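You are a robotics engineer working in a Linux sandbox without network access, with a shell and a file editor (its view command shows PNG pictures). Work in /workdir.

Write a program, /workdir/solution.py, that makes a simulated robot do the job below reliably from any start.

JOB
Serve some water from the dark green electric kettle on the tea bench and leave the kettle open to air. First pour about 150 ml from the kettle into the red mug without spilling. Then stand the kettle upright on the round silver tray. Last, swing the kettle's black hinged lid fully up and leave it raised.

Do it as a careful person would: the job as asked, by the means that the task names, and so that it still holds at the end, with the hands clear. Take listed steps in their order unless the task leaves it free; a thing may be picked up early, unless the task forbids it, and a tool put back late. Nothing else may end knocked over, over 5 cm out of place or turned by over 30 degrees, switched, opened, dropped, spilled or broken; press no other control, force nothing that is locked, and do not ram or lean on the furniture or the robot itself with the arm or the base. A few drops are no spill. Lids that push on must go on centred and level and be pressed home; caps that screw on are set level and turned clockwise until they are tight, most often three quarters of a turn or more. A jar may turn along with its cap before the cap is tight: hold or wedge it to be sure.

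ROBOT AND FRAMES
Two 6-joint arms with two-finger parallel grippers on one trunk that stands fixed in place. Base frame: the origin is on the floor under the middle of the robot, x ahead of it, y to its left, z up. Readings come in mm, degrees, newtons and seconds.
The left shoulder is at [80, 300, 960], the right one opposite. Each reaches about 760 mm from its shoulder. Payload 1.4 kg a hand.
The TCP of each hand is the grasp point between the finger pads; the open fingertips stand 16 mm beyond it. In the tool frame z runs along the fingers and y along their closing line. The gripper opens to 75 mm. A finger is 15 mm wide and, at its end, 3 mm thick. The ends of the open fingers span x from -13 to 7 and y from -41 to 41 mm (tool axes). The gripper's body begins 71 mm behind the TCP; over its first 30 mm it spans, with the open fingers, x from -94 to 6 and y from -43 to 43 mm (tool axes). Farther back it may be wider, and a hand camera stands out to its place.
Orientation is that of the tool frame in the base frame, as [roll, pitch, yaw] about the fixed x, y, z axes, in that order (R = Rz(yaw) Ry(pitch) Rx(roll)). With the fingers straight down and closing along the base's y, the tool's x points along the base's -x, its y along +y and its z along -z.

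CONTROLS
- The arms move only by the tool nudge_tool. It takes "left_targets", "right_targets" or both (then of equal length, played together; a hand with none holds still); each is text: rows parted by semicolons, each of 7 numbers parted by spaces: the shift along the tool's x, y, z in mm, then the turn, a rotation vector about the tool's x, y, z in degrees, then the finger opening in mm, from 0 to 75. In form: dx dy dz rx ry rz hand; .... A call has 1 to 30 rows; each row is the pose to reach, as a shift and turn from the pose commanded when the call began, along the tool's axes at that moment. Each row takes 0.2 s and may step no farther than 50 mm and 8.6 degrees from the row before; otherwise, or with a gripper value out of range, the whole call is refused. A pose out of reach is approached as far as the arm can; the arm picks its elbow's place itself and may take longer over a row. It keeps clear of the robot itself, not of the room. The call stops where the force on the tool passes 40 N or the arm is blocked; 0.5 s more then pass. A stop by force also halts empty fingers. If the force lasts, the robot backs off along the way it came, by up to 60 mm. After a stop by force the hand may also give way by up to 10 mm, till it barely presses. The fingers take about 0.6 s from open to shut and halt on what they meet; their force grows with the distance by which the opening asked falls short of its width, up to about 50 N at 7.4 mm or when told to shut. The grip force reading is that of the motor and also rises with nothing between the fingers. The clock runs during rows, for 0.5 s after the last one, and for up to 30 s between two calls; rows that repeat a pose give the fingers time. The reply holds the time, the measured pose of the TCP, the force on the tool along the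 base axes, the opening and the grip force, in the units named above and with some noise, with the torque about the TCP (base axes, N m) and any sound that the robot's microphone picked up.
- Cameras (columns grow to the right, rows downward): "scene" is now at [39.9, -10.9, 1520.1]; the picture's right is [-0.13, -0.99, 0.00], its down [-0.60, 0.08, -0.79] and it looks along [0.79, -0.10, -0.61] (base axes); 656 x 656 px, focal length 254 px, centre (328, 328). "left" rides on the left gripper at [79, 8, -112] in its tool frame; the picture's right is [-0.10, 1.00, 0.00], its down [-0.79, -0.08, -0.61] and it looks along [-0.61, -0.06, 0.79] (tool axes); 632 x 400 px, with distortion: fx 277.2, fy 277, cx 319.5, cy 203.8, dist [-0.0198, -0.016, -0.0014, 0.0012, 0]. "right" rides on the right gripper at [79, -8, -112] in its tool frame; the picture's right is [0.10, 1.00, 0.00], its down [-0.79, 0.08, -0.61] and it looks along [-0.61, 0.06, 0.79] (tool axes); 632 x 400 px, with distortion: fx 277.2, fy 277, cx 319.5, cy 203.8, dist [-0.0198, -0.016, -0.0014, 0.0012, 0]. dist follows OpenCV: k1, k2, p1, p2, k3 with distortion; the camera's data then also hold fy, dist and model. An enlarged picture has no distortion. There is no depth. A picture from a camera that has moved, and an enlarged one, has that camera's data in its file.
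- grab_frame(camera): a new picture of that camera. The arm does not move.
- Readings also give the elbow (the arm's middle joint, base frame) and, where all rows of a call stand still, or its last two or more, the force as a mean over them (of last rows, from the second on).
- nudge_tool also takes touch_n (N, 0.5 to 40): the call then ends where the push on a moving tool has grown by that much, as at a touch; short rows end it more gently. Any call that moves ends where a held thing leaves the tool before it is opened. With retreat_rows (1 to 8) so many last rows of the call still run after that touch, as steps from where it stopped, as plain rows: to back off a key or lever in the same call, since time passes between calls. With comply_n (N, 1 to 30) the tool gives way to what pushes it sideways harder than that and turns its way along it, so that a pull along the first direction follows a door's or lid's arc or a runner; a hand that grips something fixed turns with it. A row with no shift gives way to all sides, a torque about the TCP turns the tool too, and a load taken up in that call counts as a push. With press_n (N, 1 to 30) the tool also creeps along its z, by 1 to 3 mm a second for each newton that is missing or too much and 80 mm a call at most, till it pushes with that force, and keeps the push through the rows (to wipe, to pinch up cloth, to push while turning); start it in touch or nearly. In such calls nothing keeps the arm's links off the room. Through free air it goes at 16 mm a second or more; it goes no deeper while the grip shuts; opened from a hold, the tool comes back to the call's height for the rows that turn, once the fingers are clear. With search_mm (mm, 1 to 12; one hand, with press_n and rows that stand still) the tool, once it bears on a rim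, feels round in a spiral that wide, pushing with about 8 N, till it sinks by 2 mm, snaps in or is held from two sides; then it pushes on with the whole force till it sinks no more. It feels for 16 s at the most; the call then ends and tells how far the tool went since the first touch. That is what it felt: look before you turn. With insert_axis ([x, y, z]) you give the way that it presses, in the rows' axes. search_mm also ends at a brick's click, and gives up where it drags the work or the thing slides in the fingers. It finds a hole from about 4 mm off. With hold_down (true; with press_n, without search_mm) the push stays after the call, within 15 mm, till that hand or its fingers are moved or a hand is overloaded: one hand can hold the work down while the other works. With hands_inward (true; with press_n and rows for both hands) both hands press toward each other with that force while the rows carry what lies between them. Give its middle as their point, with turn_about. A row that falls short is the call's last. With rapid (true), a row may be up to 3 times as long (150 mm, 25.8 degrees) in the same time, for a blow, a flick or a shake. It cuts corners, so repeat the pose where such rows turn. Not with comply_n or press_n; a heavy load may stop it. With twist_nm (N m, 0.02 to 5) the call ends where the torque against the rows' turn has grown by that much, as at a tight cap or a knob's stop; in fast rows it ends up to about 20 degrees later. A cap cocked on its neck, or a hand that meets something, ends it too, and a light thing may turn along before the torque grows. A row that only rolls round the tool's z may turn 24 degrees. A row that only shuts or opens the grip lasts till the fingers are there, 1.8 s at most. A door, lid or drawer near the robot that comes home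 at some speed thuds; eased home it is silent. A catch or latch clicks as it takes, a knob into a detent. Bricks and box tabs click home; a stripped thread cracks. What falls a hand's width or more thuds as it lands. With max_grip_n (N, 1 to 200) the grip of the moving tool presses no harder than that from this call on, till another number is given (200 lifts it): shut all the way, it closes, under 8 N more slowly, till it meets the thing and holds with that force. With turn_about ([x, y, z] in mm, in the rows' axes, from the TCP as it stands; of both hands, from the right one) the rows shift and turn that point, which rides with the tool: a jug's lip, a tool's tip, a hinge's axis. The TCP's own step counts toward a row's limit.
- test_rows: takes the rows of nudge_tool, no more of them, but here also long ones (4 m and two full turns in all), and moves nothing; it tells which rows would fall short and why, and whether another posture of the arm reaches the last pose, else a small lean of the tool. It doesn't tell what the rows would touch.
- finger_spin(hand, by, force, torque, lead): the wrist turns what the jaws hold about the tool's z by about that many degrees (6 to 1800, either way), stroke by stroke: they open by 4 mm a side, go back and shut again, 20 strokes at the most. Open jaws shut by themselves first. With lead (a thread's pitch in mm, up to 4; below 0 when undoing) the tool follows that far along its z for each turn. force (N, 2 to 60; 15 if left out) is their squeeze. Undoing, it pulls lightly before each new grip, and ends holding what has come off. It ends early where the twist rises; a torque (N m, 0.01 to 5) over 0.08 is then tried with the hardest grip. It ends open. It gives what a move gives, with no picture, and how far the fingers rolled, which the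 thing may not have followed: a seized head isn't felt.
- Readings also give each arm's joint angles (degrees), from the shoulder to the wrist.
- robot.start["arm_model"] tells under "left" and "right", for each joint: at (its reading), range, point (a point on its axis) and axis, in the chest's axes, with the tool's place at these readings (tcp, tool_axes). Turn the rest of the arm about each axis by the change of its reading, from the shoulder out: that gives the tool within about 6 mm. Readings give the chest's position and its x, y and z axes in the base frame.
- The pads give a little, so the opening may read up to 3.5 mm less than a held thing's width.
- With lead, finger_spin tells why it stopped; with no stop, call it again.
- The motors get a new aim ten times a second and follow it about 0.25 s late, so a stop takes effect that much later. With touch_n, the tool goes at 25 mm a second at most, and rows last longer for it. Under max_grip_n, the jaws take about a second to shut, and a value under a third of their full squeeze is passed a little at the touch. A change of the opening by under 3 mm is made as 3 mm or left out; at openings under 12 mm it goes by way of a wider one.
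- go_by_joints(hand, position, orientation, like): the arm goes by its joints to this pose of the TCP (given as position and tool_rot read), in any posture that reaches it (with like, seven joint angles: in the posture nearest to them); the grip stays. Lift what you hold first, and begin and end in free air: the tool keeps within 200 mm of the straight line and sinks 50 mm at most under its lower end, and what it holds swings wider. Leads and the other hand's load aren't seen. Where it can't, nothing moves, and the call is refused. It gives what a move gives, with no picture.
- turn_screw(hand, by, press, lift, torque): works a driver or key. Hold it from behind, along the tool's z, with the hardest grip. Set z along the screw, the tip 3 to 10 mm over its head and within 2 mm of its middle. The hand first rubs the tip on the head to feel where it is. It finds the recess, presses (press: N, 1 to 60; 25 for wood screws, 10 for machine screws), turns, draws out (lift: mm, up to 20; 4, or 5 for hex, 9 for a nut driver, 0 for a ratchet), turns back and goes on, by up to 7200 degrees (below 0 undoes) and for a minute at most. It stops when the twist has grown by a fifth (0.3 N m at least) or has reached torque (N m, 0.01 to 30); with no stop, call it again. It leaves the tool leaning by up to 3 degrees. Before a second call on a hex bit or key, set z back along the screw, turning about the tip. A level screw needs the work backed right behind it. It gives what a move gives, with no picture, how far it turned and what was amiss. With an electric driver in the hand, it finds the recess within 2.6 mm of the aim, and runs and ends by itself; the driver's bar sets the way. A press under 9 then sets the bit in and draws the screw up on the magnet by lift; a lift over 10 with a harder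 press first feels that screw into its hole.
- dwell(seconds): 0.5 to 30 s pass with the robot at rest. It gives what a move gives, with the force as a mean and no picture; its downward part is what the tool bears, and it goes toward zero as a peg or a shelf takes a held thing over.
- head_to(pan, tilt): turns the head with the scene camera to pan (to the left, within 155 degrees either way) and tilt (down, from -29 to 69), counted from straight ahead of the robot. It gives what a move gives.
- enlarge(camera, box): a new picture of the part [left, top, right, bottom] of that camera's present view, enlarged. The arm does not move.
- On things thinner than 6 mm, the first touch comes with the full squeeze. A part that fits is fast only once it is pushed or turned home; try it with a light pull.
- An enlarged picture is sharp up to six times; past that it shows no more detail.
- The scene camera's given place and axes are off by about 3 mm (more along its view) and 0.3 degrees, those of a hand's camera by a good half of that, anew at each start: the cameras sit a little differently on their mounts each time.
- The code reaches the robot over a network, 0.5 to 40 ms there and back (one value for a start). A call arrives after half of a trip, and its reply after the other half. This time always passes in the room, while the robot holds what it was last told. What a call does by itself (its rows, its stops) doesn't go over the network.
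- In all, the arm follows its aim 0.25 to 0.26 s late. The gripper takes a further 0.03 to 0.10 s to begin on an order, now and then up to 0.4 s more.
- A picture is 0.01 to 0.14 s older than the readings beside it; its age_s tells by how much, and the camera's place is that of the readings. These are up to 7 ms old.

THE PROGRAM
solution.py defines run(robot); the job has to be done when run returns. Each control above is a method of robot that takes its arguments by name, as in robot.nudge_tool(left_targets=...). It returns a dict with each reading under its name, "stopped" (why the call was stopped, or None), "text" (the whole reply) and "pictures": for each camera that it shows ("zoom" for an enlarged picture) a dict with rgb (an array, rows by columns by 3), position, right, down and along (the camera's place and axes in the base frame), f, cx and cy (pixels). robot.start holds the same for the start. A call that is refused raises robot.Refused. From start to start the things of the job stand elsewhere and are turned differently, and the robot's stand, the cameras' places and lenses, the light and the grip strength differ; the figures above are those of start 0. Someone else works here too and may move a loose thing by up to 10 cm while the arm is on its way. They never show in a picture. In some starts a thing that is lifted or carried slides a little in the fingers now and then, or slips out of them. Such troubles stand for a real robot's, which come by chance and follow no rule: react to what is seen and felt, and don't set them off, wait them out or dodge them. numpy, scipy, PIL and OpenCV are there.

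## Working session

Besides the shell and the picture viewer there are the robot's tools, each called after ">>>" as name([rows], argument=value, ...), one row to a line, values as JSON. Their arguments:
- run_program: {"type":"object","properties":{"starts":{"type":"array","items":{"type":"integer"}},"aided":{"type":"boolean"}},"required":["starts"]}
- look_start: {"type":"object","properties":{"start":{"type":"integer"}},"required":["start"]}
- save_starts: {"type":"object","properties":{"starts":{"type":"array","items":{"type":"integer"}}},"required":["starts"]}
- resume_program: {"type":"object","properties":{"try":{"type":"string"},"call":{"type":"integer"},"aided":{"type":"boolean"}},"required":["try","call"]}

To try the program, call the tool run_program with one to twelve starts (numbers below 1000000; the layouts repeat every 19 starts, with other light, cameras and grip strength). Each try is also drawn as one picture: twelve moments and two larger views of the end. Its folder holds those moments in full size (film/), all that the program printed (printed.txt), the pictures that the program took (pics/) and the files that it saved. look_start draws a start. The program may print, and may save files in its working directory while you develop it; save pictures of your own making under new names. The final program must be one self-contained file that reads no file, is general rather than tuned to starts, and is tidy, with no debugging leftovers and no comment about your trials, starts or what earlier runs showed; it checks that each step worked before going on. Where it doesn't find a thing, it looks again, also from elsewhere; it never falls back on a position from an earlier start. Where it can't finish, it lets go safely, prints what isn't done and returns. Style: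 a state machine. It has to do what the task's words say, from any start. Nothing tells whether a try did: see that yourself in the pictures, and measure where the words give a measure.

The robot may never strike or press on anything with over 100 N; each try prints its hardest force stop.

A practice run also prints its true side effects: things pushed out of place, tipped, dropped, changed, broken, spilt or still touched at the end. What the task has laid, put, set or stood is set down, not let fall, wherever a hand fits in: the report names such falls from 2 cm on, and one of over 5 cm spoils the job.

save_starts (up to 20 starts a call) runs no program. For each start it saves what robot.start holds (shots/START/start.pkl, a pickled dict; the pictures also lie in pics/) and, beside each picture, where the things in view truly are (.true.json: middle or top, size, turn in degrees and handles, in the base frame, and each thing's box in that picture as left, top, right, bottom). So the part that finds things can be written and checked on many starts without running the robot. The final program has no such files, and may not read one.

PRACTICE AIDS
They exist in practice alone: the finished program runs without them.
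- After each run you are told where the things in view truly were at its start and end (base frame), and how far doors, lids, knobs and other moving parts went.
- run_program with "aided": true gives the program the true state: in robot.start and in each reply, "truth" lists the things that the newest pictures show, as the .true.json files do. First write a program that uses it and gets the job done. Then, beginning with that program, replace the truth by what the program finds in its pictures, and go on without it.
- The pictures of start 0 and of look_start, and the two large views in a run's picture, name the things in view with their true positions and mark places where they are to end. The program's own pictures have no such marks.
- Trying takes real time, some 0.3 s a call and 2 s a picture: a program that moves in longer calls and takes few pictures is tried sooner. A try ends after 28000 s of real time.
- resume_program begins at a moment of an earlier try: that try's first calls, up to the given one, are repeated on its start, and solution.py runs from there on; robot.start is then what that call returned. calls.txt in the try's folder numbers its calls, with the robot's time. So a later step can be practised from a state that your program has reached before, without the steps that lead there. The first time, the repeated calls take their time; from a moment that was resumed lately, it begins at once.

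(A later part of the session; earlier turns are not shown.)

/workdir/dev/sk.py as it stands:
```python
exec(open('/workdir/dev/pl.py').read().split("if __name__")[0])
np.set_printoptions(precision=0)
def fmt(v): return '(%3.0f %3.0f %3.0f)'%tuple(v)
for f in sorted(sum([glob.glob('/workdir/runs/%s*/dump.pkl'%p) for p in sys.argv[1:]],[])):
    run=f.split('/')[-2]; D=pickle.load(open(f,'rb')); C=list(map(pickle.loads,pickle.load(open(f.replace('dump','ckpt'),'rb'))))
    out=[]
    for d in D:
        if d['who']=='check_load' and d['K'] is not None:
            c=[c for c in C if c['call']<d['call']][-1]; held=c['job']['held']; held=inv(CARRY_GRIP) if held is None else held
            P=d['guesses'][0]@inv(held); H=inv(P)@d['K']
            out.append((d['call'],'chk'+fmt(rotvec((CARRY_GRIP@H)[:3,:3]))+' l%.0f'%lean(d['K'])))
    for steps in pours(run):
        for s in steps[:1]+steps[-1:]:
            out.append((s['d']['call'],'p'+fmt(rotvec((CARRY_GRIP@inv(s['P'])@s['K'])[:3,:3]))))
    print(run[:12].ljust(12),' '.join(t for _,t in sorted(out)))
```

```bash
cd /workdir && ./sm 046; python3 dev/sk.py 046; ./lg 046_start128 "==|fingers|check_load|Troub" 200
```

```text
046_start117 L3 turn take carr aim pour plac unla swin | pours 21 tilt 94.2 -17..-12 -1..4 124..149 | tugs 1 | minfit 0.66@61 pour |  209 338.1 end trueK [614.5 -13.4 923.5] yaw -121 lean 0.4 lid 81.9
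046_start128 L14 take carr aim pour plac unla swin | pours 21 tilt 93.4 -14..-9 -2..4 126..151 | tugs 1 | minfit 0.19@36 pour |  197 316.4 end trueK [419.6 -93.4 923.9] yaw -102 lean 0.1 lid 81.9
046_start131 L17 turn turn take carr aim pour plac unla swin | pours 20 tilt 92.8 -18..-11 -9..2 124..146 | tugs 1 | minfit 0.51@78 pour |  234 383.8 end trueK [500.1 -55.7 923.6] yaw -113 lean 0.4 lid 82.0
046_start132 L18 turn turn take carr aim pour plac unla swin | pours 21 tilt 93.1 -15..-9 -9..3 124..156 | tugs 2 | minfit 0.70@140 pour |  242 398.5 end trueK [593.6 -11.5 924. ] yaw -118 lean 0.1 lid 81.7
046_start117 chk( -5   1   5) l51 p( -5   1   5) p( -5   2   6) chk( -5   1   4) l33
046_start128 chk(  0   1   3) l4 p( -5   2   0) p( -6   3  -0) chk( -4   1  -0) l9
046_start131 chk(  1  -0   4) l4 p( -4   1   3) p( -5   2   1) chk( -3   0  -1) l11
046_start132 chk(-10  -1  -3) l24 p(-12   0  -2) p(-12   1  -4) chk(-11  -0  -7) l18
 0 0.0 == prepare trueK [434.9 215.9 920. ] yaw -95 lean 0.1 lid -0.0
 2 7.5 == survey trueK [434.9 215.9 920. ] yaw -95 lean 0.1 lid -0.0
 7 8.6 == take trueK [434.9 215.9 920. ] yaw -95 lean 0.1 lid -0.0
 17 26.6 fingers 31.0 right pos [438.2 93.7 1045.2] err [0.2 -0.3 -0.8]  lag 5 w 30.8 F 0  trueK [434.9 215.9 920. ] yaw -95 lean 0.1 lid -0.0
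 20 30.3 fingers 0.0 right pos [460.4 90.6 1040.6] err [0.5 -1.6 -5.4]  lag 6 w 20.3 F 53  trueK [436.9 214.1 920. ] yaw -92 lean 0.1 lid -0.0
 24 37.7 fit check_load kettle 91/100 ev187 [428.9 89.7 988.6] moved 10/3.9 vs true [4.2 2.4 -4.6] [0.2 1. 0.3]
 24 37.7 == carry trueK [424.2 85.1 991.3] yaw -109 lean 4.3 lid -0.0
 27 45.6 == aim trueK [207.4 -422.8 1121.7] yaw -155 lean 49.0 lid -0.0
 34 55.0 == pour trueK [207.2 -422.8 1121.3] yaw -155 lean 49.2 lid -0.0
 96 173.3 == place trueK [208. -412.1 1046. ] yaw -152 lean 48.4 lid -0.0
 101 181.1 fit check_load kettle 85/100 ev175 [408. -140.4 1092.6] moved 12/5.0 vs true [5.8 2.1 -3.9] [0.7 0.4 1.3]
 105 189.1 fingers 21.9 right pos [418.8 -214.4 1035.5] err [-1.8 0.9 -2.6]  lag 2 w 22.2 F 2  trueK [418.9 -92.3 924. ] yaw -104 lean 0.1 lid -0.0
 108 192.2 fingers 36.0 right pos [416.6 -212.5 1035.5] err [-0.3 0.1 -0. ]  lag 1 w 35.9 F 0  trueK [418.9 -92.3 924. ] yaw -104 lean 0.1 lid -0.0
 111 200.2 == survey trueK [418.9 -92.3 924. ] yaw -104 lean 0.1 lid -0.0
 116 201.2 == unlatch trueK [418.9 -92.3 924. ] yaw -104 lean 0.1 lid -0.0
 144 237.5 fingers 31.0 right pos [403.7 -210.3 1030.6] err [0.1 -1.1 -0.5]  lag 4 w 30.8 F 0  trueK [418.9 -92.3 924. ] yaw -104 lean 0.1 lid -0.0
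 147 240.5 fingers 0.0 right pos [415.8 -208.4 1027.8] err [-0.6 0.6 -1. ]  lag 8 w 19.9 F 53  trueK [420.2 -91.9 924.3] yaw -104 lean 0.3 lid -0.0
 149 242.9 fingers 0.0 left pos [432.5 -75.8 1144.6] err [1.7 0.5 3. ]  lag 3 w 21.4 F 53  trueK [420.2 -91.9 924.3] yaw -104 lean 0.3 lid -0.0
 154 253.1 fingers 36.0 left pos [431.5 -78.8 1159. ] err [-0.2 0.2 1.3]  lag 1 w 35.9 F 0  trueK [420.1 -92.4 924.1] yaw -104 lean 0.4 lid 2.9
 157 258.0 fingers 36.0 right pos [415.7 -208.3 1027.3] err [-0.3 0.5 0.1]  lag 1 w 35.9 F 0  trueK [420.2 -91.7 924. ] yaw -104 lean 0.1 lid 2.8
 161 269.7 == survey trueK [420.2 -91.7 924. ] yaw -104 lean 0.1 lid 2.8
 166 270.7 == swing trueK [420.2 -91.7 924. ] yaw -104 lean 0.1 lid 2.8
 181 293.3 fingers 0.0 left pos [431.8 -75.9 1147.8] err [0.8 -0.1 -0. ]  lag 3 w 21.4 F 53  trueK [420.2 -91.7 924.2] yaw -103 lean 0.2 lid 2.9
 189 305.9 fingers 46.0 left pos [410.1 -154.6 1209. ] err [-0.1 -0. 0.6]  lag 1 w 46.4 F 0  trueK [419.6 -93.4 923.9] yaw -102 lean 0.1 lid 81.9
 192 315.4 == survey trueK [419.6 -93.4 923.9] yaw -102 lean 0.1 lid 81.9
```

```bash
cd /workdir && cat resume.sh; ./lg 044_start128 "==|check_load" 150 | head -40; ./resume.sh 044_start128 take
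```

```text
#!/bin/bash
# resume.sh RUN STATE[:n] [extra files]
cd /workdir; run=$1; st=$2; shift 2
./build.sh src/y_dev.py "$@"
python3 - $run $st <<'P'
import sys,pickle,base64
name,_,n=sys.argv[2].partition(':')
c=[c for c in pickle.load(open('runs/%s/ckpt.pkl'%sys.argv[1],'rb')) if pickle.loads(c)['state']==name][int(n or 0)]
open('solution.py','a').write('\nRESUME = "%s"\n'%base64.b64encode(c).decode())
print('resume',sys.argv[1],'call',pickle.loads(c)['call'])
P
 0 0.0 == prepare trueK [434.9 215.9 920. ] yaw -95 lean 0.1 lid -0.0
 2 7.7 == survey trueK [434.9 215.9 920. ] yaw -95 lean 0.1 lid -0.0
 7 8.8 == take trueK [434.9 215.9 920. ] yaw -95 lean 0.1 lid -0.0
 25 38.3 fit check_load kettle 33/100 ev-1 FAIL [451.8 68.5 999. ] moved 37/7.4 vs true [14.7 -14.4 12.2] [27.5 12.4 34. ]
 25 38.3 == carry trueK [427.5 52.7 963.5] yaw -142 lean 24.0 lid -0.0
 28 46.1 == aim trueK [178. -430.3 1110.9] yaw 141 lean 57.4 lid -0.0
 36 56.2 == pour trueK [177.9 -429.9 1110.3] yaw 141 lean 57.5 lid -0.0
 38 57.9 == recover trueK [176.3 -430.9 1053.7] yaw 140 lean 58.4 lid -0.0
 40 65.8 == carry trueK [176.2 -430.8 1053.6] yaw 140 lean 58.5 lid -0.0
 43 68.1 == aim trueK [177.9 -430.1 1103.1] yaw 141 lean 57.8 lid -0.0
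 50 77.7 == pour trueK [178.5 -430.1 1103.3] yaw 141 lean 57.6 lid -0.0
 52 79.4 == recover trueK [177.9 -430.3 1055.2] yaw 140 lean 58.5 lid -0.0
 54 87.2 == carry trueK [178.5 -430. 1054.4] yaw 140 lean 58.3 lid -0.0
 57 89.5 == aim trueK [179.2 -429.4 1104.1] yaw 141 lean 57.8 lid -0.0
 64 98.8 == pour trueK [179.2 -429.4 1104.9] yaw 141 lean 57.8 lid -0.0
 66 100.6 == recover trueK [177.9 -429.7 1054.3] yaw 141 lean 58.3 lid -0.0
 68 108.5 == carry trueK [178.4 -429.7 1053.6] yaw 141 lean 58.1 lid -0.0
 71 110.8 == aim trueK [179. -429. 1104.5] yaw 141 lean 57.6 lid -0.0
 80 121.7 == pour trueK [179.2 -429.1 1105.1] yaw 142 lean 57.5 lid -0.0
 82 123.4 == recover trueK [185.4 -426.1 1051.4] yaw 149 lean 57.0 lid -0.0
 84 131.3 == carry trueK [186.1 -426.2 1051.4] yaw 150 lean 56.9 lid -0.0
 87 133.5 == aim trueK [185.1 -426.5 1099.9] yaw 149 lean 56.4 lid -0.0
 94 143.1 == pour trueK [185.3 -426.2 1100.4] yaw 150 lean 56.4 lid -0.0
 96 144.8 == recover trueK [183.7 -426.6 1049.7] yaw 149 lean 56.9 lid -0.0
 98 152.6 == place trueK [183.9 -426.5 1049.3] yaw 149 lean 56.9 lid -0.0
 103 159.5 fit check_load kettle 39/100 ev15 FAIL [435. -220.6 1041.9] moved 48/10.1 vs true [13.6 -9. -36.8] [33.1 17.6 27.4]
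 111 177.8 == survey trueK [406.2 -119.6 924. ] yaw -141 lean 0.1 lid -0.0
 116 178.8 == turn trueK [406.2 -119.6 924. ] yaw -141 lean 0.1 lid -0.0
 139 213.8 == survey trueK [399.2 -123.4 924. ] yaw -110 lean 0.1 lid -0.0
 144 214.8 == take trueK [399.2 -123.4 924. ] yaw -110 lean 0.1 lid -0.0
 166 247.9 fit check_load kettle 91/100 ev196 [407.7 -129.2 1039.7] moved 10/2.7 vs true [3.9 2.2 -4.1] [0.1 0.7 0.4]
 166 247.9 == carry trueK [403.2 -133. 1042.3] yaw -126 lean 1.8 lid -0.0
 169 255.3 == aim trueK [210.3 -433.7 1088.4] yaw 168 lean 53.1 lid -0.0
 176 264.6 == pour trueK [210.4 -433.9 1087.9] yaw 168 lean 53.0 lid -0.0
 180 267.8 == recover trueK [202.7 -438.2 1040.9] yaw 167 lean 54.5 lid -0.0
 182 275.8 == place trueK [203. -437.1 1040.2] yaw 167 lean 54.4 lid -0.0
 186 281.6 fit check_load kettle 41/100 ev29 FAIL [392.2 -243.3 1083.4] moved 29/4.9 vs true [12.6 4.6 25. ] [20.3 2.6 22. ]
 194 300.3 == survey trueK [428.3 -126.7 924. ] yaw -108 lean 0.1 lid -0.0
 199 301.3 == take trueK [428.3 -126.7 924. ] yaw -108 lean 0.1 lid -0.0
 217 328.7 fit check_load kettle 89/100 ev194 [431.9 -129.7 1043.3] moved 10/4.5 vs true [3.4 2.2 -2.8] [0.5 0.7 0.2]
resume 044_start128 call 7
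```

>>> resume_program(try="044_start128", call=7, aided=true)

```text
start 128: the program ran to its end; ended at 530 s after 327 calls; force stops 0; side effects: none; picture: runs/047_start128/film.png
truly, at the start (base frame, mm): kettle middle [432.0, 187.0, 1018.0], turned -95.0 degrees; mug middle [411.0, -333.0, 969.0], turned -108.0 degrees; serving tray top [422.0, -88.0, 922.0], turned 5.0 degrees; kettle lid middle [435.0, 215.0, 1119.0], turned to -0.0 degrees (shut 0.0, open 82.0); kettle switch middle [334.0, 171.0, 942.0], turned to -0.0 degrees (shut 0.0, open 14.0); saucer middle [620.0, 280.0, 928.0], turned -115.0 degrees; tokens drawer middle [478.0, -330.0, 764.0], slid to 0.0 (shut 0.0, open 336.0); tea glass middle [610.0, -380.0, 966.0], turned 150.0 degrees; spoons drawer middle [478.0, 121.0, 764.0], slid to 0.0 (shut 0.0, open 336.0); gas knob middle [637.0, 610.0, 962.0], turned to 0.0 degrees (shut 0.0, open 160.0); serving tray middle [422.0, -88.0, 930.0], turned 5.0 degrees; coffee pot middle [693.0, 388.0, 972.0], turned -65.0 degrees
truly, at the end (base frame, mm): kettle middle [415.0, -122.0, 1022.0], turned -98.0 degrees; mug middle [411.0, -333.0, 969.0], turned -108.0 degrees; kettle lid middle [412.0, -144.0, 1180.0], turned to 81.7 degrees (shut 0.0, open 82.0); kettle switch middle [316.0, -133.0, 946.0], turned to 0.0 degrees (shut 0.0, open 14.0); tea glass middle [610.0, -380.0, 966.0], turned 150.0 degrees
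truly, parts that move: kettle lid turns from 0 (shut) to 82 (open) degrees: -0 at the start, -0 to 82 on the way, 81.7 at the end; kettle switch turns from 0 (shut) to 14 (open) degrees: -0 at the start, -0 to -0 on the way, 0 at the end; tokens drawer slides from 0 (shut) to 336 (open) mm: 0 at the start, 0 to 0 on the way, 0 at the end; spoons drawer slides from 0 (shut) to 336 (open) mm: 0 at the start, 0 to 0 on the way, 0 at the end; gas knob turns from 0 (shut) to 160 (open) degrees: 0 at the start, 0 to 0 on the way, 0 at the end; coffee plate dial turns from 0 (shut) to 160 (open) degrees: 0 at the start, 0 to 0 on the way, 0 at the end; coffee plunger slides from 0 (shut) to 12 (open) mm: -0 at the start, -0 to -0 on the way, -0 at the end
Trouble in swing: the left hand holds 0 mm
Done: about 150 ml poured.
```

```bash
cd /workdir; ./sm 047; ./lg 047_start128 "==|fingers|check_load|Troub|STOP|heard|line_up|NEAR|LID" 210
```

```text
047_start128 L14 take put_ turn take carr aim pour plac unla swin swin reco swin swin | pours 21 tilt 93.4 -13..-9 -1..3 124..151 | tugs 1 | minfit 0.24@97 pour |  334 527.0 end trueK [419. -93.4 924. ] yaw -98 lean 0.0 lid 81.7
 7 0.0 == take trueK [434.9 215.9 920. ] yaw -95 lean 0.1 lid -0.0
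 11 18.2 fit line_up kettle 91/100 ev120 [442.8 204.1 901.6] moved 24/5.3 vs true [9.1 -0.3 -8. ] [-1.4 -5. -1.4]
 14 21.7 fit line_up kettle 97/100 ev93 [440.6 218. 919.6] moved 4/2.6 vs true [0.3 3.3 0.2] [-0.4 -0.3 -2.9]
 19 27.8 fingers 31.0 right pos [438.8 95. 1044. ] err [0.9 1.1 -2. ]  lag 2 w 30.8 F 0  trueK [434.9 215.9 920. ] yaw -95 lean 0.1 lid -0.0
 22 31.5 fingers 0.0 right pos [459.4 91.6 1042.7] err [-0.5 -0.4 -3.3]  lag 6 w 20.3 F 53  trueK [437.4 214.5 920. ] yaw -92 lean 0.0 lid -0.0
 27 39.6 fit check_load kettle 42/100 ev8 FAIL [453.2 69.6 1004.7] moved 34/11.7 vs true [-3.9 -12.2 4.6] [28.6 16.4 28.9]
 27 39.6 == put_back trueK [431.9 53.1 968.8] yaw -141 lean 22.0 lid -0.0
 30 46.7 fit check_load kettle 93/100 ev184 [435.3 64.2 996.8] moved 3/0.4 vs true [2.5 2.7 -5.6] [0.3 1.5 -0.2]
 32 53.8 fingers 23.4 right pos [406.4 53.9 1074.5] err [-4.1 -0.1 -10. ]  lag 16 w 25.7 F 15  trueK [401.7 160.3 927.5] yaw -106 lean 5.5 lid -0.0
 35 58.8 fingers 36.0 right pos [387.2 48.2 1058.9] err [0.1 0.1 -0.8]  lag 0 w 36.3 F 0  trueK [409.6 156. 920. ] yaw -112 lean 0.1 lid -0.0
 39 68.9 == survey trueK [409.6 156. 920. ] yaw -112 lean 0.1 lid -0.0
 42 69.9 NEAR [411.8 158.3 919.9] vs true [2.2 2.3 -0.2] [0.1 0.3 -0.3] False
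 44 69.9 == turn trueK [409.6 156. 920. ] yaw -112 lean 0.1 lid -0.0
 48 77.8 fit line_up kettle 78/100 ev96 [406.7 161.9 912.3] moved 10/1.8 vs true [1.4 4.4 -7.7] [-0.6 -0. 1.4]
 51 81.2 fit line_up kettle 84/100 ev130 [409.5 158.4 924.3] moved 5/0.9 vs true [1.6 3. 5.4] [-0.2 -0.5 0.4]
 54 86.0 fingers 0.0 right pos [368.8 49.5 1043. ] err [0.4 1. 0.3]  lag 3 w 21.8 F 53  trueK [409.6 155.6 920.1] yaw -111 lean 0.1 lid -0.0
 58 93.8 fingers 36.0 right pos [408.5 29. 1042.5] err [-0.5 -0.6 -1.8]  lag 2 w 35.9 F 0  trueK [412.3 138.4 920.1] yaw -92 lean 0.1 lid -0.0
 60 101.1 == survey trueK [412.3 138.3 920. ] yaw -92 lean 0.0 lid -0.0
 63 102.1 NEAR [414. 141.5 919.3] vs true [1.7 3.2 -0.8] [0.2 0.2 -0.2] False
 65 102.1 == take trueK [412.3 138.3 920. ] yaw -92 lean 0.0 lid -0.0
 70 113.0 fit line_up kettle 91/100 ev113 [411.1 137.3 921.5] moved 6/2.2 vs true [0.8 -3. -0.4] [-1.8 0.8 -0.9]
 74 116.9 fit line_up kettle 93/100 ev85 [412.2 144.5 921.7] moved 4/1.5 vs true [-2.9 4.5 -0.1] [-0.1 0.8 -1.4]
 77 121.6 fingers 31.0 right pos [421. 16.9 1043.5] err [0.1 -0.2 -1.8]  lag 3 w 30.8 F 0  trueK [412.3 138.4 920.1] yaw -92 lean 0.1 lid -0.0
 80 125.3 fingers 0.0 right pos [442.9 15.5 1040.6] err [0. -0.7 -4.7]  lag 6 w 20.3 F 53  trueK [414.7 137.3 920.1] yaw -89 lean 0.1 lid -0.0
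 84 132.1 fit check_load kettle 92/100 ev188 [433.3 82.1 984.5] moved 8/4.8 vs true [4.5 2.4 -4.2] [0.2 1. 0.6]
 84 132.1 == carry trueK [428.9 77.2 986.8] yaw -109 lean 4.7 lid -0.0
 87 139.9 == aim trueK [207.4 -423.1 1119.7] yaw -148 lean 49.4 lid -0.0
 95 150.0 == pour trueK [207.6 -423.2 1118.8] yaw -149 lean 49.4 lid -0.0
 157 268.1 == place trueK [208.7 -419.3 1044.2] yaw -148 lean 49.1 lid -0.0
 162 275.8 fit check_load kettle 84/100 ev189 [414.9 -146.2 1089.9] moved 10/11.4 vs true [5. 1.6 -4.8] [0.9 0.9 1.1]
 166 283.6 fingers 21.5 right pos [416.6 -211.9 1040.2] err [-1.1 0.5 -5.5]  lag 2 w 21.4 F 0  trueK [419.3 -91. 924. ] yaw -102 lean 0.1 lid -0.0
 169 287.5 fingers 36.0 right pos [410.9 -209.9 1040.2] err [0.1 -0.9 -0. ]  lag 1 w 35.9 F 0  trueK [419.3 -91. 924. ] yaw -102 lean 0.1 lid -0.0
 172 295.8 == survey trueK [419.3 -91. 924. ] yaw -102 lean 0.1 lid -0.0
 175 296.8 NEAR [421.8 -87.8 922.5] vs true [2.5 3.2 -1.5] [0.1 0.2 0.1] False
 177 296.8 == unlatch trueK [419.3 -91. 924. ] yaw -102 lean 0.1 lid -0.0
 181 305.5 fit line_up kettle 75/100 ev103 [433. -93.2 919.9] moved 13/1.6 vs true [15.7 -1.3 -2.9] [-1.4 -0.6 -0.6]
 184 310.1 fit line_up kettle 83/100 ev76 [410.6 -93.6 918.8] moved 13/1.8 vs true [-3. -2.3 -3.9] [-1.1 -0.6 1.4]
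 187 312.1 fit line_up kettle 85/100 ev80 [417.8 -88.4 922.6] moved 4/0.9 vs true [0.8 1.4 -2.1] [-1. 0.3 0.1]
 193 319.4 fit line_up kettle 87/100 ev117 [421.3 -86.7 909.4] moved 13/2.5 vs true [7.1 8.2 -10. ] [-1.1 -2.2 0.8]
 195 322.1 fit line_up kettle 86/100 ev115 [421.9 -86.1 926.9] moved 5/0.6 vs true [1.2 5.4 3. ] [0.3 -0.1 -0.4]
 198 326.9 fingers 31.0 right pos [409.4 -208.6 1033.3] err [0.8 0.1 2. ]  lag 3 w 30.8 F 0  trueK [419.3 -91. 924. ] yaw -102 lean 0.1 lid -0.0
 200 329.1 fingers 0.0 right pos [420.3 -209.7 1028.5] err [-1.1 -1.6 -0.4]  lag 6 w 19.9 F 53  trueK [419.9 -90.1 924.4] yaw -101 lean 0.4 lid -0.0
 202 331.4 fingers 0.0 left pos [431.4 -74.5 1141.2] err [0.9 0.3 -0.5]  lag 4 w 21.8 F 53  trueK [420. -90.1 924.4] yaw -101 lean 0.4 lid 0.0
 207 341.6 fingers 36.0 left pos [429.4 -79.3 1157. ] err [-0.9 -0.7 0.8]  lag 1 w 36.3 F 0  trueK [419.8 -90.7 924.3] yaw -102 lean 0.1 lid 2.9
 210 346.5 fingers 36.0 right pos [419.9 -210.1 1027.8] err [-0.2 -0.1 -0.8]  lag 1 w 35.9 F 0  trueK [420.2 -90.7 924.1] yaw -102 lean 0.1 lid 2.8
 214 358.0 == survey trueK [420.2 -90.7 924.1] yaw -102 lean 0.1 lid 2.8
 217 359.0 NEAR [422.4 -86.2 924. ] vs true [2.2 4.5 -0.1] [0.3 0.5 0.7] lid 2
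 219 359.0 == swing trueK [420.2 -90.7 924.1] yaw -102 lean 0.1 lid 2.8
 223 369.1 fit line_up kettle 77/100 ev106 [430.3 -83.8 925.9] moved 8/1.5 vs true [9.1 6. 0.7] [-0.3 0.5 -0.7]
 226 373.8 fit line_up kettle 83/100 ev80 [411.7 -92.1 918.1] moved 14/1.4 vs true [-2.8 -0.9 -4.5] [-0.7 -0.7 1.9]
 229 375.7 fit line_up kettle 84/100 ev86 [420.9 -88.8 925.9] moved 3/0.3 vs true [3.3 2. 2.3] [-0.3 -0.3 0.8]
 234 381.9 fingers 0.0 left pos [431.7 -73.7 1145.7] err [1. 0.5 -1.4]  lag 2 w 21.4 F 53  trueK [420.2 -90.3 924.3] yaw -101 lean 0.2 lid 2.9
 237 384.6 LID seen 15 trueK [420.3 -90.5 924.1] yaw -102 lean 0.1 lid 14.0
 242 395.5 fingers 46.0 left pos [411.6 -152.7 1206.9] err [-0.7 -0.9 -0.2]  lag 1 w 46.4 F 0  trueK [420. -91.3 924.1] yaw -101 lean 0.1 lid 81.9
 245 404.9 == survey trueK [420. -91.3 924.1] yaw -101 lean 0.1 lid 81.9
 248 405.9 NEAR [422.5 -88.1 922.1] vs true [2.5 3.1 -2.1] [-0. 0.1 0. ] lid 73
 250 405.9 == swing trueK [420. -91.3 924.1] yaw -101 lean 0.1 lid 81.9
 254 416.5 fit line_up kettle 71/100 ev103 [416. -76.3 924.5] moved 14/3.0 vs true [2.6 11.7 -1.8] [-2.7 0.9 0.5]
 259 422.4 fit line_up kettle 82/100 ev74 [406.5 -91.9 924.2] moved 17/2.5 vs true [-7.8 0.8 2.3] [-0.2 -1.1 2.3]
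 264 425.8 fit line_up kettle 80/100 ev74 [408.6 -84.3 925.9] moved 15/2.3 vs true [-5.2 4.9 0.7] [-0.9 0.4 2.1]
 269 432.2 fingers 0.0 left pos [419.6 -147.8 1191.2] err [2. -2.6 -6.3]  lag 1 w 0.0 F 40  trueK [419.8 -92.8 924. ] yaw -99 lean 0.1 lid 2.8
 269 432.2 == recover trueK [419.8 -92.8 924. ] yaw -99 lean 0.1 lid 2.8
 271 434.4 fingers 36.0 left pos [420.4 -147.4 1191.4] err [0.9 0.4 0.1]  lag 1 w 35.9 F 0  trueK [419.8 -92.8 924. ] yaw -99 lean 0.1 lid 2.8
 275 444.5 == survey trueK [419.8 -92.8 924. ] yaw -99 lean 0.1 lid 2.8
 278 445.5 NEAR [422.3 -89.7 922.7] vs true [2.5 3.1 -1.3] [0.2 0.2 -0.1] lid 2
 280 445.5 == swing trueK [419.8 -92.8 924. ] yaw -99 lean 0.1 lid 2.8
 284 455.3 fit line_up kettle 78/100 ev103 [430.6 -94.5 914.9] moved 12/2.3 vs true [8. 0.3 -7.6] [-0.7 -0.7 -2.2]
 287 459.8 fit line_up kettle 84/100 ev84 [419.1 -94.7 920.9] moved 6/0.7 vs true [-1.2 -0.8 -2.1] [0.4 -0.4 0.1]
 291 465.1 fingers 0.0 left pos [431.7 -78.2 1144.4] err [1.4 -0.7 -1.3]  lag 1 w 21.1 F 53  trueK [419.8 -92.3 924.1] yaw -99 lean 0.1 lid 2.8
 294 467.7 LID seen 15 trueK [420.3 -92.5 924. ] yaw -100 lean 0.0 lid 14.4
 299 478.0 fingers 46.0 left pos [416. -160.4 1207. ] err [-0.8 -0.8 0.9]  lag 2 w 46.0 F 0  trueK [419.7 -93.8 923.9] yaw -98 lean 0.0 lid 81.8
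 302 487.8 == survey trueK [419.7 -93.8 923.9] yaw -98 lean 0.0 lid 81.8
 305 488.9 NEAR [421.8 -90.5 922.6] vs true [2.1 3.3 -1.4] [-0. 0.3 0.1] lid 76
 307 488.9 == swing trueK [419.7 -93.8 923.9] yaw -98 lean 0.0 lid 81.8
 311 499.3 fit line_up kettle 77/100 ev106 [413.1 -86.7 920. ] moved 10/2.9 vs true [-0.7 5.5 -4.8] [-2.8 0.3 -0.1]
 315 504.2 fit line_up kettle 82/100 ev81 [409.8 -89.8 928.5] moved 13/1.4 vs true [-6.7 2.2 3.2] [-0.2 0.6 1.3]
 319 507.0 fit line_up kettle 83/100 ev79 [416.6 -93.3 921.2] moved 6/1.2 vs true [0.2 1.2 -1.6] [-0.8 -0.5 0.6]
 322 511.8 fingers 0.0 left pos [413.6 -153.5 1201.9] err [-1. -1.6 3.6]  lag 7 w 21.8 F 53  trueK [419.6 -94.4 924. ] yaw -98 lean 0.0 lid 81.9
 326 516.5 fingers 46.0 left pos [412.3 -161.9 1202.5] err [0.7 0.9 -0. ]  lag 1 w 45.6 F 0  trueK [419. -93.4 924. ] yaw -98 lean 0.0 lid 82.0
 329 526.0 == survey trueK [419. -93.4 924. ] yaw -98 lean 0.0 lid 81.7
 332 527.0 NEAR [420.2 -88.6 925.7] vs true [1.2 4.8 1.7] [0.3 0.5 0.6] lid 82
```

```bash
cd /workdir && cat src/c_vision.py src/d_things.py; ls runs/047_start128/fit_24* runs/047_start128/fit_30* runs/047_start128/fit_33*; grep -h "NEAR" runs/04[1-7]*/log.txt | grep -E "lid [0-9]{2}" | sed -E 's/.*lid /lid /' | sort | uniq -c
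```

```text
# ---------------------------------------------------------------- fitting outlines to pictures

GREEN, RED, EDGE = range(3)     # what marks an outline: green inside it, red inside it, or any contrast
ENOUGH = 0.62                   # the share of a thing's outline that has to be found


def unit(v):
    return v / (np.linalg.norm(v, axis=-1, keepdims=True) + 1e-9)


def ring(radius, z, start=0.0, end=360.0):
    a = np.radians(np.linspace(start, end, int(abs(end - start) / 4) + 2))
    return np.column_stack([radius * np.cos(a), radius * np.sin(a), np.full(len(a), float(z))])


def traced(corners, step=4.0):
    """Evenly spaced points along a chain of corners."""
    corners = np.asarray(corners, float)
    way = np.concatenate([[0.0], np.cumsum(np.linalg.norm(np.diff(corners, axis=0), axis=1))])
    n = max(2, round(way[-1] / step))
    return np.column_stack([np.interp((np.arange(n) + 0.5) * way[-1] / n, way, c) for c in corners.T])


def outline(eye, corners, cue, inside=None, radius=0.0, step=4.0):
    """Rows of point, outward direction across the line of sight, and cue. With no inside, both flanks of a tube."""
    points = traced(corners, step)
    across = unit(np.cross(points - eye, np.gradient(points, axis=0)))
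    if inside is None:
        points, across = np.vstack([points, points]), np.vstack([across, -across])
    else:
        across *= np.sign(((points - inside) * across).sum(1, keepdims=True))
    return np.column_stack([points + radius * across, across, np.full(len(points), cue)])


def flanks(eye, profile, cue):
    """The two sides of a turned body with this profile of (radius, z)."""
    r, z = traced(profile).T
    cosine = (r - np.gradient(r, z) * (z - eye[2])) / math.hypot(eye[0], eye[1])
    if np.abs(cosine).max() > 0.97:
        return np.zeros((0, 7))
    angles = [math.atan2(eye[1], eye[0]) + side * np.arccos(cosine) for side in (1, -1)]
    return np.vstack([outline(eye, np.column_stack([r * np.cos(a), r * np.sin(a), z]), cue, UP * z.mean()) for a in angles])


def rounded(eye, centre, radii):
    """The outline of an ellipsoid."""
    sight = unit((eye - centre) / radii)
    u = unit(np.cross(sight, [0.1, 0.2, 1.0]))
    circle = ring(1, 0)
    return outline(eye, centre + radii * (circle[:, :1] * u + circle[:, 1:2] * np.cross(sight, u)), EDGE, centre, step=2.5)


def unhidden(eye, rows, solid):
    """The rows whose line of sight passes through no part of the solid."""
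    points = rows[:, :3] + 1.5 * rows[:, 3:6]
    path = points[:, None] + unit(eye - points)[:, None] * np.r_[4:40:4, 40:220:9][:, None]
    return rows[~solid(path).any(1)]


def spread(shifts, turns, about=(0, 0, 0)):
    """The covariance of a pose that is unsure by these shifts along, and turns about, its own axes through a point."""
    twists = np.eye(6)
    twists[3:, :3] = np.cross(about, np.eye(3)) * math.pi / 180
    twists *= np.r_[np.broadcast_to(shifts, 3), np.broadcast_to(turns, 3)][:, None]
    return twists.T @ twists


class View:
    """A picture, its camera, and the balls (centre and radius) of what may stand in front."""

    def __init__(self, picture, balls):
        axes = np.column_stack([picture["right"], picture["down"], picture["along"]])
        self.frame = pose(Rotation.from_matrix(axes).as_matrix(), picture["position"])
        self.f, self.centre = picture["f"], np.array([picture["cx"], picture["cy"]])
        self.size = np.array(picture["rgb"].shape[1::-1])
        self.balls = balls
        self.logs = np.log(cv2.GaussianBlur(np.asarray(picture["rgb"], np.float32), (0, 0), 0.8) + 8)
        hue = self.logs[..., 1] - self.logs[..., 0]
        hue -= np.median(np.append(hue[np.abs(hue + 0.08) < 0.2], -0.08))
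        self.cues = np.dstack([np.clip((hue - 0.12) / 0.24, 0, 1), np.clip((-hue - 0.12) / 0.6, 0, 1), self.logs.mean(2)])

    def project(self, points):
        local = apply(inv(self.frame), points)
        return self.centre + self.f * local[..., :2] / np.maximum(local[..., 2:], 1.0)

    def on_level(self, pixels, z):
        """Where the pixels' rays meet the height z."""
        pixels = (np.asarray(pixels, float) - self.centre) / self.f
        rays = np.concatenate([pixels, np.ones_like(pixels[..., :1])], -1) @ self.frame[:3, :3].T
        return self.frame[:3, 3] + rays * (z - self.frame[2, 3]) / rays[..., 2:]

    def sample(self, image, points):
        uv = self.project(points).astype(np.float32)
        return cv2.remap(image, uv[..., 0], uv[..., 1], cv2.INTER_LINEAR, borderMode=cv2.BORDER_REPLICATE)

    def shows(self, points):
        uv = self.project(points)
        return (sight_gaps(self.frame[:3, 3], points, self.balls) > 0) & ((uv > 3) & (uv < self.size - 4)).all(1)

    def edges(self, model, T, offsets):
        """The model's visible outline at the pose T, and how strongly an edge peaks at each offset across it."""
        rows = model(apply(inv(T), self.frame[:3, 3]))
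        rows = rows[self.shows(apply(T, rows[:, :3]))]
        if len(rows) == 0:
            return rows, np.zeros((0, len(offsets)))
        points, across = apply(T, rows[:, :3]), rows[:, 3:6] @ T[:3, :3].T
        along = unit(np.cross(across, points - self.frame[:3, 3]))
        lines = points[:, None] + across[:, None] * offsets[:, None]
        half = max(0.7, offsets[1] - offsets[0]) * across[:, None]
        step = sum(self.sample(self.cues, lines + a * along[:, None] - half) - self.sample(self.cues, lines + a * along[:, None] + half)
                   for a in (-1.2, 0, 1.2)) / 3
        contrast = np.abs(step[..., EDGE]) + 0.4 * np.abs(step[..., GREEN]) + 0.4 * np.abs(step[..., RED])
        cue = rows[:, 6:] if offsets[-1] > 10 else EDGE       # colour finds an outline from afar, contrast places it best
        strength = np.where(cue == GREEN, step[..., GREEN], np.where(cue == RED, step[..., RED], contrast))
        strength = cv2.GaussianBlur(np.maximum(strength, 0), (5, 1), 1.0)
        peak = (strength > np.roll(strength, 1, 1)) & (strength >= np.roll(strength, -1, 1))
        peak[:, [0, -1]] = False
        peaks = peak * strength ** 2 / (strength ** 2 + 0.15 ** 2)
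        return rows, peaks / np.maximum(1.0, peaks.sum(1, keepdims=True) / max(1.5, offsets[-1] / 8))


def evidence(view, model, T, width=1.5):
    """How many more of the model's visible points lie on edges than would by chance."""
    offsets = np.linspace(-2.5 * width, 2.5 * width, 17)
    rows, peaks = view.edges(model, T, offsets)
    return (peaks @ np.exp(-0.5 * (offsets / width) ** 2)).sum() - 0.25 * len(rows)


def fit(view, model, guess, unsure, reaches=(20.0, 10.0, 8.0, 5.0, 3.0)):
    """The pose near the guess that lays the model's outline on the view's edges: its evidence, the share found, and the pose."""
    prior = np.linalg.inv(unsure)
    random = np.random.default_rng(1)
    twist, T, share = np.zeros(6), guess, 0.0
    for reach in reaches:
        offsets = np.linspace(-reach, reach, 65 if reach > 5 else 25)
        rows, peaks = view.edges(model, T, offsets)
        if len(rows) < 20:
            return -math.inf, 0.0, guess
        J = np.column_stack([rows[:, 3:6], np.cross(rows[:, :3], rows[:, 3:6]) * math.pi / 180])
        JJ = (J[:, :, None] * J[:, None, :]).reshape(-1, 36)
        scatter = np.linalg.inv(prior + JJ.mean(0).reshape(6, 6) * (1.5 / reach) ** 2)
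        steps = random.multivariate_normal(np.zeros(6), scatter, 80 if reach > 5 else 8, check_valid="ignore")
        steps[0] = 0
        for width in np.maximum(reach / np.array([5.0, 9.0, 16.0]), 0.6):
            kernel = np.exp(-0.5 * ((offsets[:, None] - offsets) / width) ** 2)
            masses, moments = peaks @ kernel, (peaks * offsets) @ kernel
            for _ in range(4):
                at = np.arange(len(rows)), np.clip(np.rint((steps @ J.T + reach) / (offsets[1] - offsets[0])), 0, len(offsets) - 1).astype(int)
                mass = masses[at]
                trust = 0.5 / width ** 2 / (mass + 0.2)
                normal = ((trust * mass) @ JJ).reshape(-1, 6, 6) + prior
                steps = np.linalg.solve(normal, ((trust * moments[at]) @ J - prior @ twist)[..., None])[..., 0]
        best = np.argmax(np.log(mass + 0.2).sum(1) - ((twist + steps) @ prior * (twist + steps)).sum(1))
        twist, share = twist + steps[best], (mass[best] > 0.15).sum() / max(len(rows), 80)
        T = T @ pose(Rotation.from_rotvec(steps[best, 3:], degrees=True).as_matrix(), steps[best, :3])
    return evidence(view, model, T, 0.9), share, T


def best_of(fits, least=ENOUGH):
    """The pose of the best fit, or None where too small a share of its outline is found."""
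    _, share, T = max(fits, key=lambda result: result[0])
    return T if share > least else None


def best_fit(view, model, guesses, unsure, least=ENOUGH):
    return best_of([fit(view, model, guess, unsure) for guess in guesses], least)


def around(T, distance):
    """The pose, and the same shifted to six sides."""
    return [T] + [shift(*distance * (heading(a) + 0.5 * (-1) ** (a // 60) * UP)) @ T for a in range(0, 360, 60)]

# ---------------------------------------------------------------- the things

BENCH = 920.0       # height of the bench top

# The kettle's frame stands on the middle of its foot, with x toward the handle.
BODY = np.array([[77.7, 16.6], [69.5, 105], [59.6, 195.6]])
HANDLE = np.array([[x, 0, z] for x, z in [(64, 180.5), (99.5, 180.5), (110, 177), (118.5, 168.5), (122.5, 157.5), (127, 67.5),
                                          (123, 58), (115, 50), (105.5, 45.5), (78, 45.5)]])
BAR, BAR_SLANT = np.array([124.0, 0, 126]), -2.8
SPOUT = np.array([-81.0, 0, 196])
LIP = [r * heading(a) + 196.5 * UP for r, a in [(60.5, 140), (63.3, 156), (73.5, 168), (79.5, 174), (81, 180),
                                                (79.5, 186), (73.5, 192), (63.3, 204), (60.5, 220)]]
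GAUGE = np.array([r * heading(a) + z * UP for r, a, z in [(76.8, -111.5, 35), (65.8, -111.5, 145.5), (65.8, -92.7, 145.5),
                                                          (76.8, -92.7, 35), (76.8, -111.5, 35)]])
SWITCH = np.array([[100, -10, 26.3], [123, -10, 26.3], [123, 10, 26.3], [100, 10, 26.3]]) @ rot(UP, -59).T
LID = np.vstack([ring(56.8, 200.5, -135.5, 135.5), [56.8 * heading(-135.5) + 200.5 * UP]])
KNOB, KNOB_RADII = np.array([-14.5, 0, 223]), np.array([11.5, 11.5, 6.7])
HINGE, LID_AJAR, LID_OPEN = np.array([59.3, 0, 199]), 3.0, 82.0
KETTLE_BALLS = np.array([[0, 0, 45, 86], [0, 0, 110, 76], [0, 0, 170, 68], [-14, 0, 218, 18], [-68, 0, 186, 20],
                         [112, 0, 56, 24], [124, 0, 95, 22], [124, 0, 132, 22], [108, 0, 170, 24], [57, -96, 26, 20.0]])

MUG_RADIUS, MUG_BORE, MUG_HEIGHT, MUG_DEPTH = 39.4, 35.6, 97.5, 92.0
MUG_BALLS = np.array([[0, 0, 62, 54], [0, 0, 28, 48]] + [[*point, 30] for point in ring(54, 50)[::8]])     # its handle may be anywhere
ML_PER_MM = 3.9
TRAY_RADIUS, TRAY_FLOOR, TRAY_HEIGHT = 115.5, 68.5, 19.0
TRAY_BALLS = np.array([[*point, 20] for point in ring(TRAY_RADIUS - 14, TRAY_HEIGHT - 20)[::6]])


def lid_pose(angle):
    return shift(*HINGE) @ pose(rot([0, 1, 0], angle), np.zeros(3)) @ shift(*-HINGE)


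def in_body(points):
    z = points[..., 2]
    top = np.where(points[..., 0] > -42, 199, 192)
    return (np.hypot(points[..., 0], points[..., 1]) < np.interp(z, BODY[:, 1], BODY[:, 0]) - 1.5) & (z > 0) & (z < top)


def in_kettle(points, lid):
    x, y, z = np.moveaxis(points, -1, 0)
    across, up = x - 102 + 0.05 * (z - 113), np.abs(z - 113) - 44.5
    handle = np.hypot(np.hypot(np.maximum(across, 0), np.maximum(up, 0)) + np.minimum(np.maximum(across, up), 0) - 23, y) < 11
    local = apply(inv(lid_pose(lid)), points)
    cover = (np.hypot(local[..., 0], local[..., 1]) < 58) & (local[..., 0] > -42) & (np.abs(local[..., 2] - 199) < 4.5)
    return in_body(points) | (handle & (x > 60)) | cover | ((((local - KNOB) / KNOB_RADII) ** 2).sum(-1) < 1)


def green_parts(eye, span=135):
    return np.vstack([flanks(eye, BODY, GREEN), outline(eye, ring(*BODY[0]), GREEN, 1e4 * UP),
                      outline(eye, ring(*BODY[2], -span, span), GREEN, -1e4 * UP)])


def lid_parts(eye, lid):
    T = lid_pose(lid)
    eye = apply(inv(T), eye)
    rows = np.vstack([outline(eye, LID, EDGE, 200 * UP, 3), rounded(eye, KNOB, KNOB_RADII)])
    return np.column_stack([apply(T, rows[:, :3]), rows[:, 3:6] @ T[:3, :3].T, rows[:, 6]])


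def body_model(eye):
    return unhidden(eye, green_parts(eye, 180), in_body)


def lid_model(eye, lid):
    return unhidden(eye, lid_parts(eye, lid), lambda points: in_kettle(points, lid))


def kettle_model(eye, lid=0.0):
    rows = np.vstack([green_parts(eye), lid_parts(eye, lid), outline(eye, HANDLE, EDGE, radius=11),
                      outline(eye, GAUGE, EDGE, GAUGE[:4].mean(0)), outline(eye, SWITCH, EDGE, SWITCH.mean(0), 2),
                      outline(eye, LIP, EDGE, 197 * UP, step=3)])
    return unhidden(eye, rows, lambda points: in_kettle(points, lid))


def mug_model(eye):
    near, top = bearing(eye), MUG_HEIGHT * UP
    bore = outline(eye, ring(MUG_BORE, MUG_HEIGHT), RED, top, step=2.5) * [1, 1, 1, -1, -1, -1, 1]
    return np.vstack([bore, flanks(eye, [[38.2, 8], [38.8, MUG_HEIGHT]], RED),
                      outline(eye, ring(MUG_RADIUS, MUG_HEIGHT, near + 95, near + 265), RED, top, step=2.5),
                      outline(eye, ring(38.2, 4, near - 80, near + 80), RED, top)])


def tray_model(eye):
    return np.vstack([outline(eye, ring(TRAY_RADIUS, TRAY_HEIGHT), EDGE, TRAY_HEIGHT * UP),
                      outline(eye, ring(TRAY_FLOOR, 4), EDGE, 4 * UP, step=8)])


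def patches(view, cue, height, least, most):
    """The places at this height of the picture's green or red patches that cover so many square mm and lie within reach."""
    count, _, stats, middles = cv2.connectedComponentsWithStats((view.cues[..., cue] > 0.6).astype(np.uint8))
    found = []
    for i in range(1, count):
        place = view.on_level(middles[i], height)
        depth = apply(inv(view.frame), place)[2]
        area = stats[i, cv2.CC_STAT_AREA] * (depth / view.f) ** 2
        if depth > 0 and least < area < most and 200 < place[0] < 850 and abs(place[1]) < 650:
            found.append((area, place))
    return [place for _, place in sorted(found, key=lambda item: -item[0])]


def from_above(view, z):
    """The picture's log brightness as a map at the height z, 2 mm a cell, and the cells' places."""
    places = np.stack(np.meshgrid(np.arange(150.0, 900, 2), np.arange(-640.0, 640, 2), [z], indexing="ij"), -1)[:, :, 0]
    return view.sample(view.cues, places)[..., EDGE], places


def round_places(view):
    """The likeliest places of a bright disc of the tray's size."""
    light, places = from_above(view, BENCH + TRAY_HEIGHT)
    light = cv2.GaussianBlur(light, (0, 0), 1.2)
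    pad = int(TRAY_RADIUS / 2) + 6
    light = np.pad(light, pad, mode="edge")
    score = np.zeros(places.shape[:2], np.float32)
    for direction in ring(1, 0)[::2, :2]:
        inner, outer = (np.roll(light, -np.rint(direction * r / 2).astype(int), (0, 1))[pad:-pad, pad:-pad]
                        for r in (TRAY_RADIUS - 5, TRAY_RADIUS + 6))
        score += np.clip(inner - outer, -0.3, 0.3)
    found = []
    for _ in range(3):
        i, j = np.unravel_index(score.argmax(), score.shape)
        found.append(places[i, j])
        score[max(i - 20, 0):i + 20, max(j - 20, 0):j + 20] = -np.inf
    return found


def front_edge(view, things):
    """The bench's front edge, the first long straight line in front of the things: its inward normal and its offset."""
    best, sides = None, np.arange(-450.0, 450, 6)
    for angle in np.arange(-16, 16.1, 0.5):
        normal, along = heading(angle), heading(angle + 90)
        offsets = np.arange(min(p @ normal for p in things) - 30, 150, -2)
        if len(offsets) < 10:
            continue
        light = view.sample(view.cues, offsets[:, None, None] * normal + sides[:, None] * along + BENCH * UP)[..., EDGE]
        steps = np.abs(np.median(light[2:] - light[:-2], axis=1))
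        if best is None or (steps ** 2).sum() > best[0]:
            best = (steps ** 2).sum(), normal, offsets[1 + np.argmax(steps > min(0.12, 0.5 * steps.max()))]
    return best and best[1:]


def wall_colours(view, mug):
    """Depths below the mug's rim, and at each the blueness of the inner wall where the view shows it."""
    eye = apply(inv(mug), view.frame[:3, 3])
    depths = np.arange(4.0, MUG_DEPTH - 1)
    wall = ring(MUG_BORE, MUG_HEIGHT, bearing(eye) + 120, bearing(eye) + 240) - depths[:, None, None] * UP
    mouth = wall + (eye - wall) * ((MUG_HEIGHT - wall[..., 2:]) / (eye[2] - wall[..., 2:]))
    wall = apply(mug, wall)
    seen = (np.hypot(mouth[..., 0], mouth[..., 1]) < MUG_BORE - 1.8) & view.shows(wall.reshape(-1, 3)).reshape(wall.shape[:2])
    logs = view.sample(view.logs, wall)
    rows = np.flatnonzero(seen.sum(1) >= 6)
    return depths[rows], np.array([np.median((logs[i, :, 2] - logs[i, :, 0])[seen[i]]) for i in rows])


def water_in(view, mug):
    """The least and the most water, in ml, that the view into the mug allows."""
    depths, blue = wall_colours(view, mug)
    if len(depths) < 20:
        return 0.0, math.inf
    steps = np.array([blue[i + 1:i + 4].mean() - blue[max(0, i - 4):i - 1].mean() for i in range(12, len(blue) - 2)])
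    if steps.max() < 0.05:
        return 0.0, (MUG_DEPTH - depths[-4]) * ML_PER_MM
    i = 12 + steps.argmax()
    rises = np.maximum(np.diff(blue[i - 3:i + 3]), 0)
    water = (MUG_DEPTH - (depths[i - 3:i + 2] + 0.5) @ rises / rises.sum()) * ML_PER_MM
    return water, water


def kettle_near(view, place, lids):
    """The pose of a standing kettle near the place."""
    body = best_fit(view, body_model, around(shift(*place[:2], BENCH), 30), spread([25, 25, 6], [0.3, 0.3, 0.01]), 0.5)
    if body is None:
        return None
    fits, poses = [], np.array([standing(body[:3, 3], yaw) for yaw in range(0, 360, 5)])
    for model in (partial(kettle_model, lid=lid) for lid in lids):
        scores = np.array([evidence(view, model, T, 2.5) for T in poses])
        tops = np.flatnonzero((scores >= np.roll(scores, 1)) & (scores >= np.roll(scores, -1)))
        fits += [fit(view, model, T, spread([8, 8, 6], [0.5, 0.5, 4]), (12.0, 6.0, 3.0)) for T in poses[tops[np.argsort(-scores[tops])[:4]]]]
    return best_of(fits, 0.6)


def lid_angle(view, kettle, most=LID_OPEN + 2):
    return max(range(int(most) + 1), key=lambda lid: evidence(view, partial(lid_model, lid=lid), kettle))
runs/047_start128/fit_248.jpg
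runs/047_start128/fit_249.jpg
runs/047_start128/fit_305.jpg
runs/047_start128/fit_306.jpg
runs/047_start128/fit_307.jpg
runs/047_start128/fit_332.jpg
runs/047_start128/fit_333.jpg
runs/047_start128/fit_334.jpg
      1 lid 73
      1 lid 76
      2 lid 80
     13 lid 82
      2 lid 83
```

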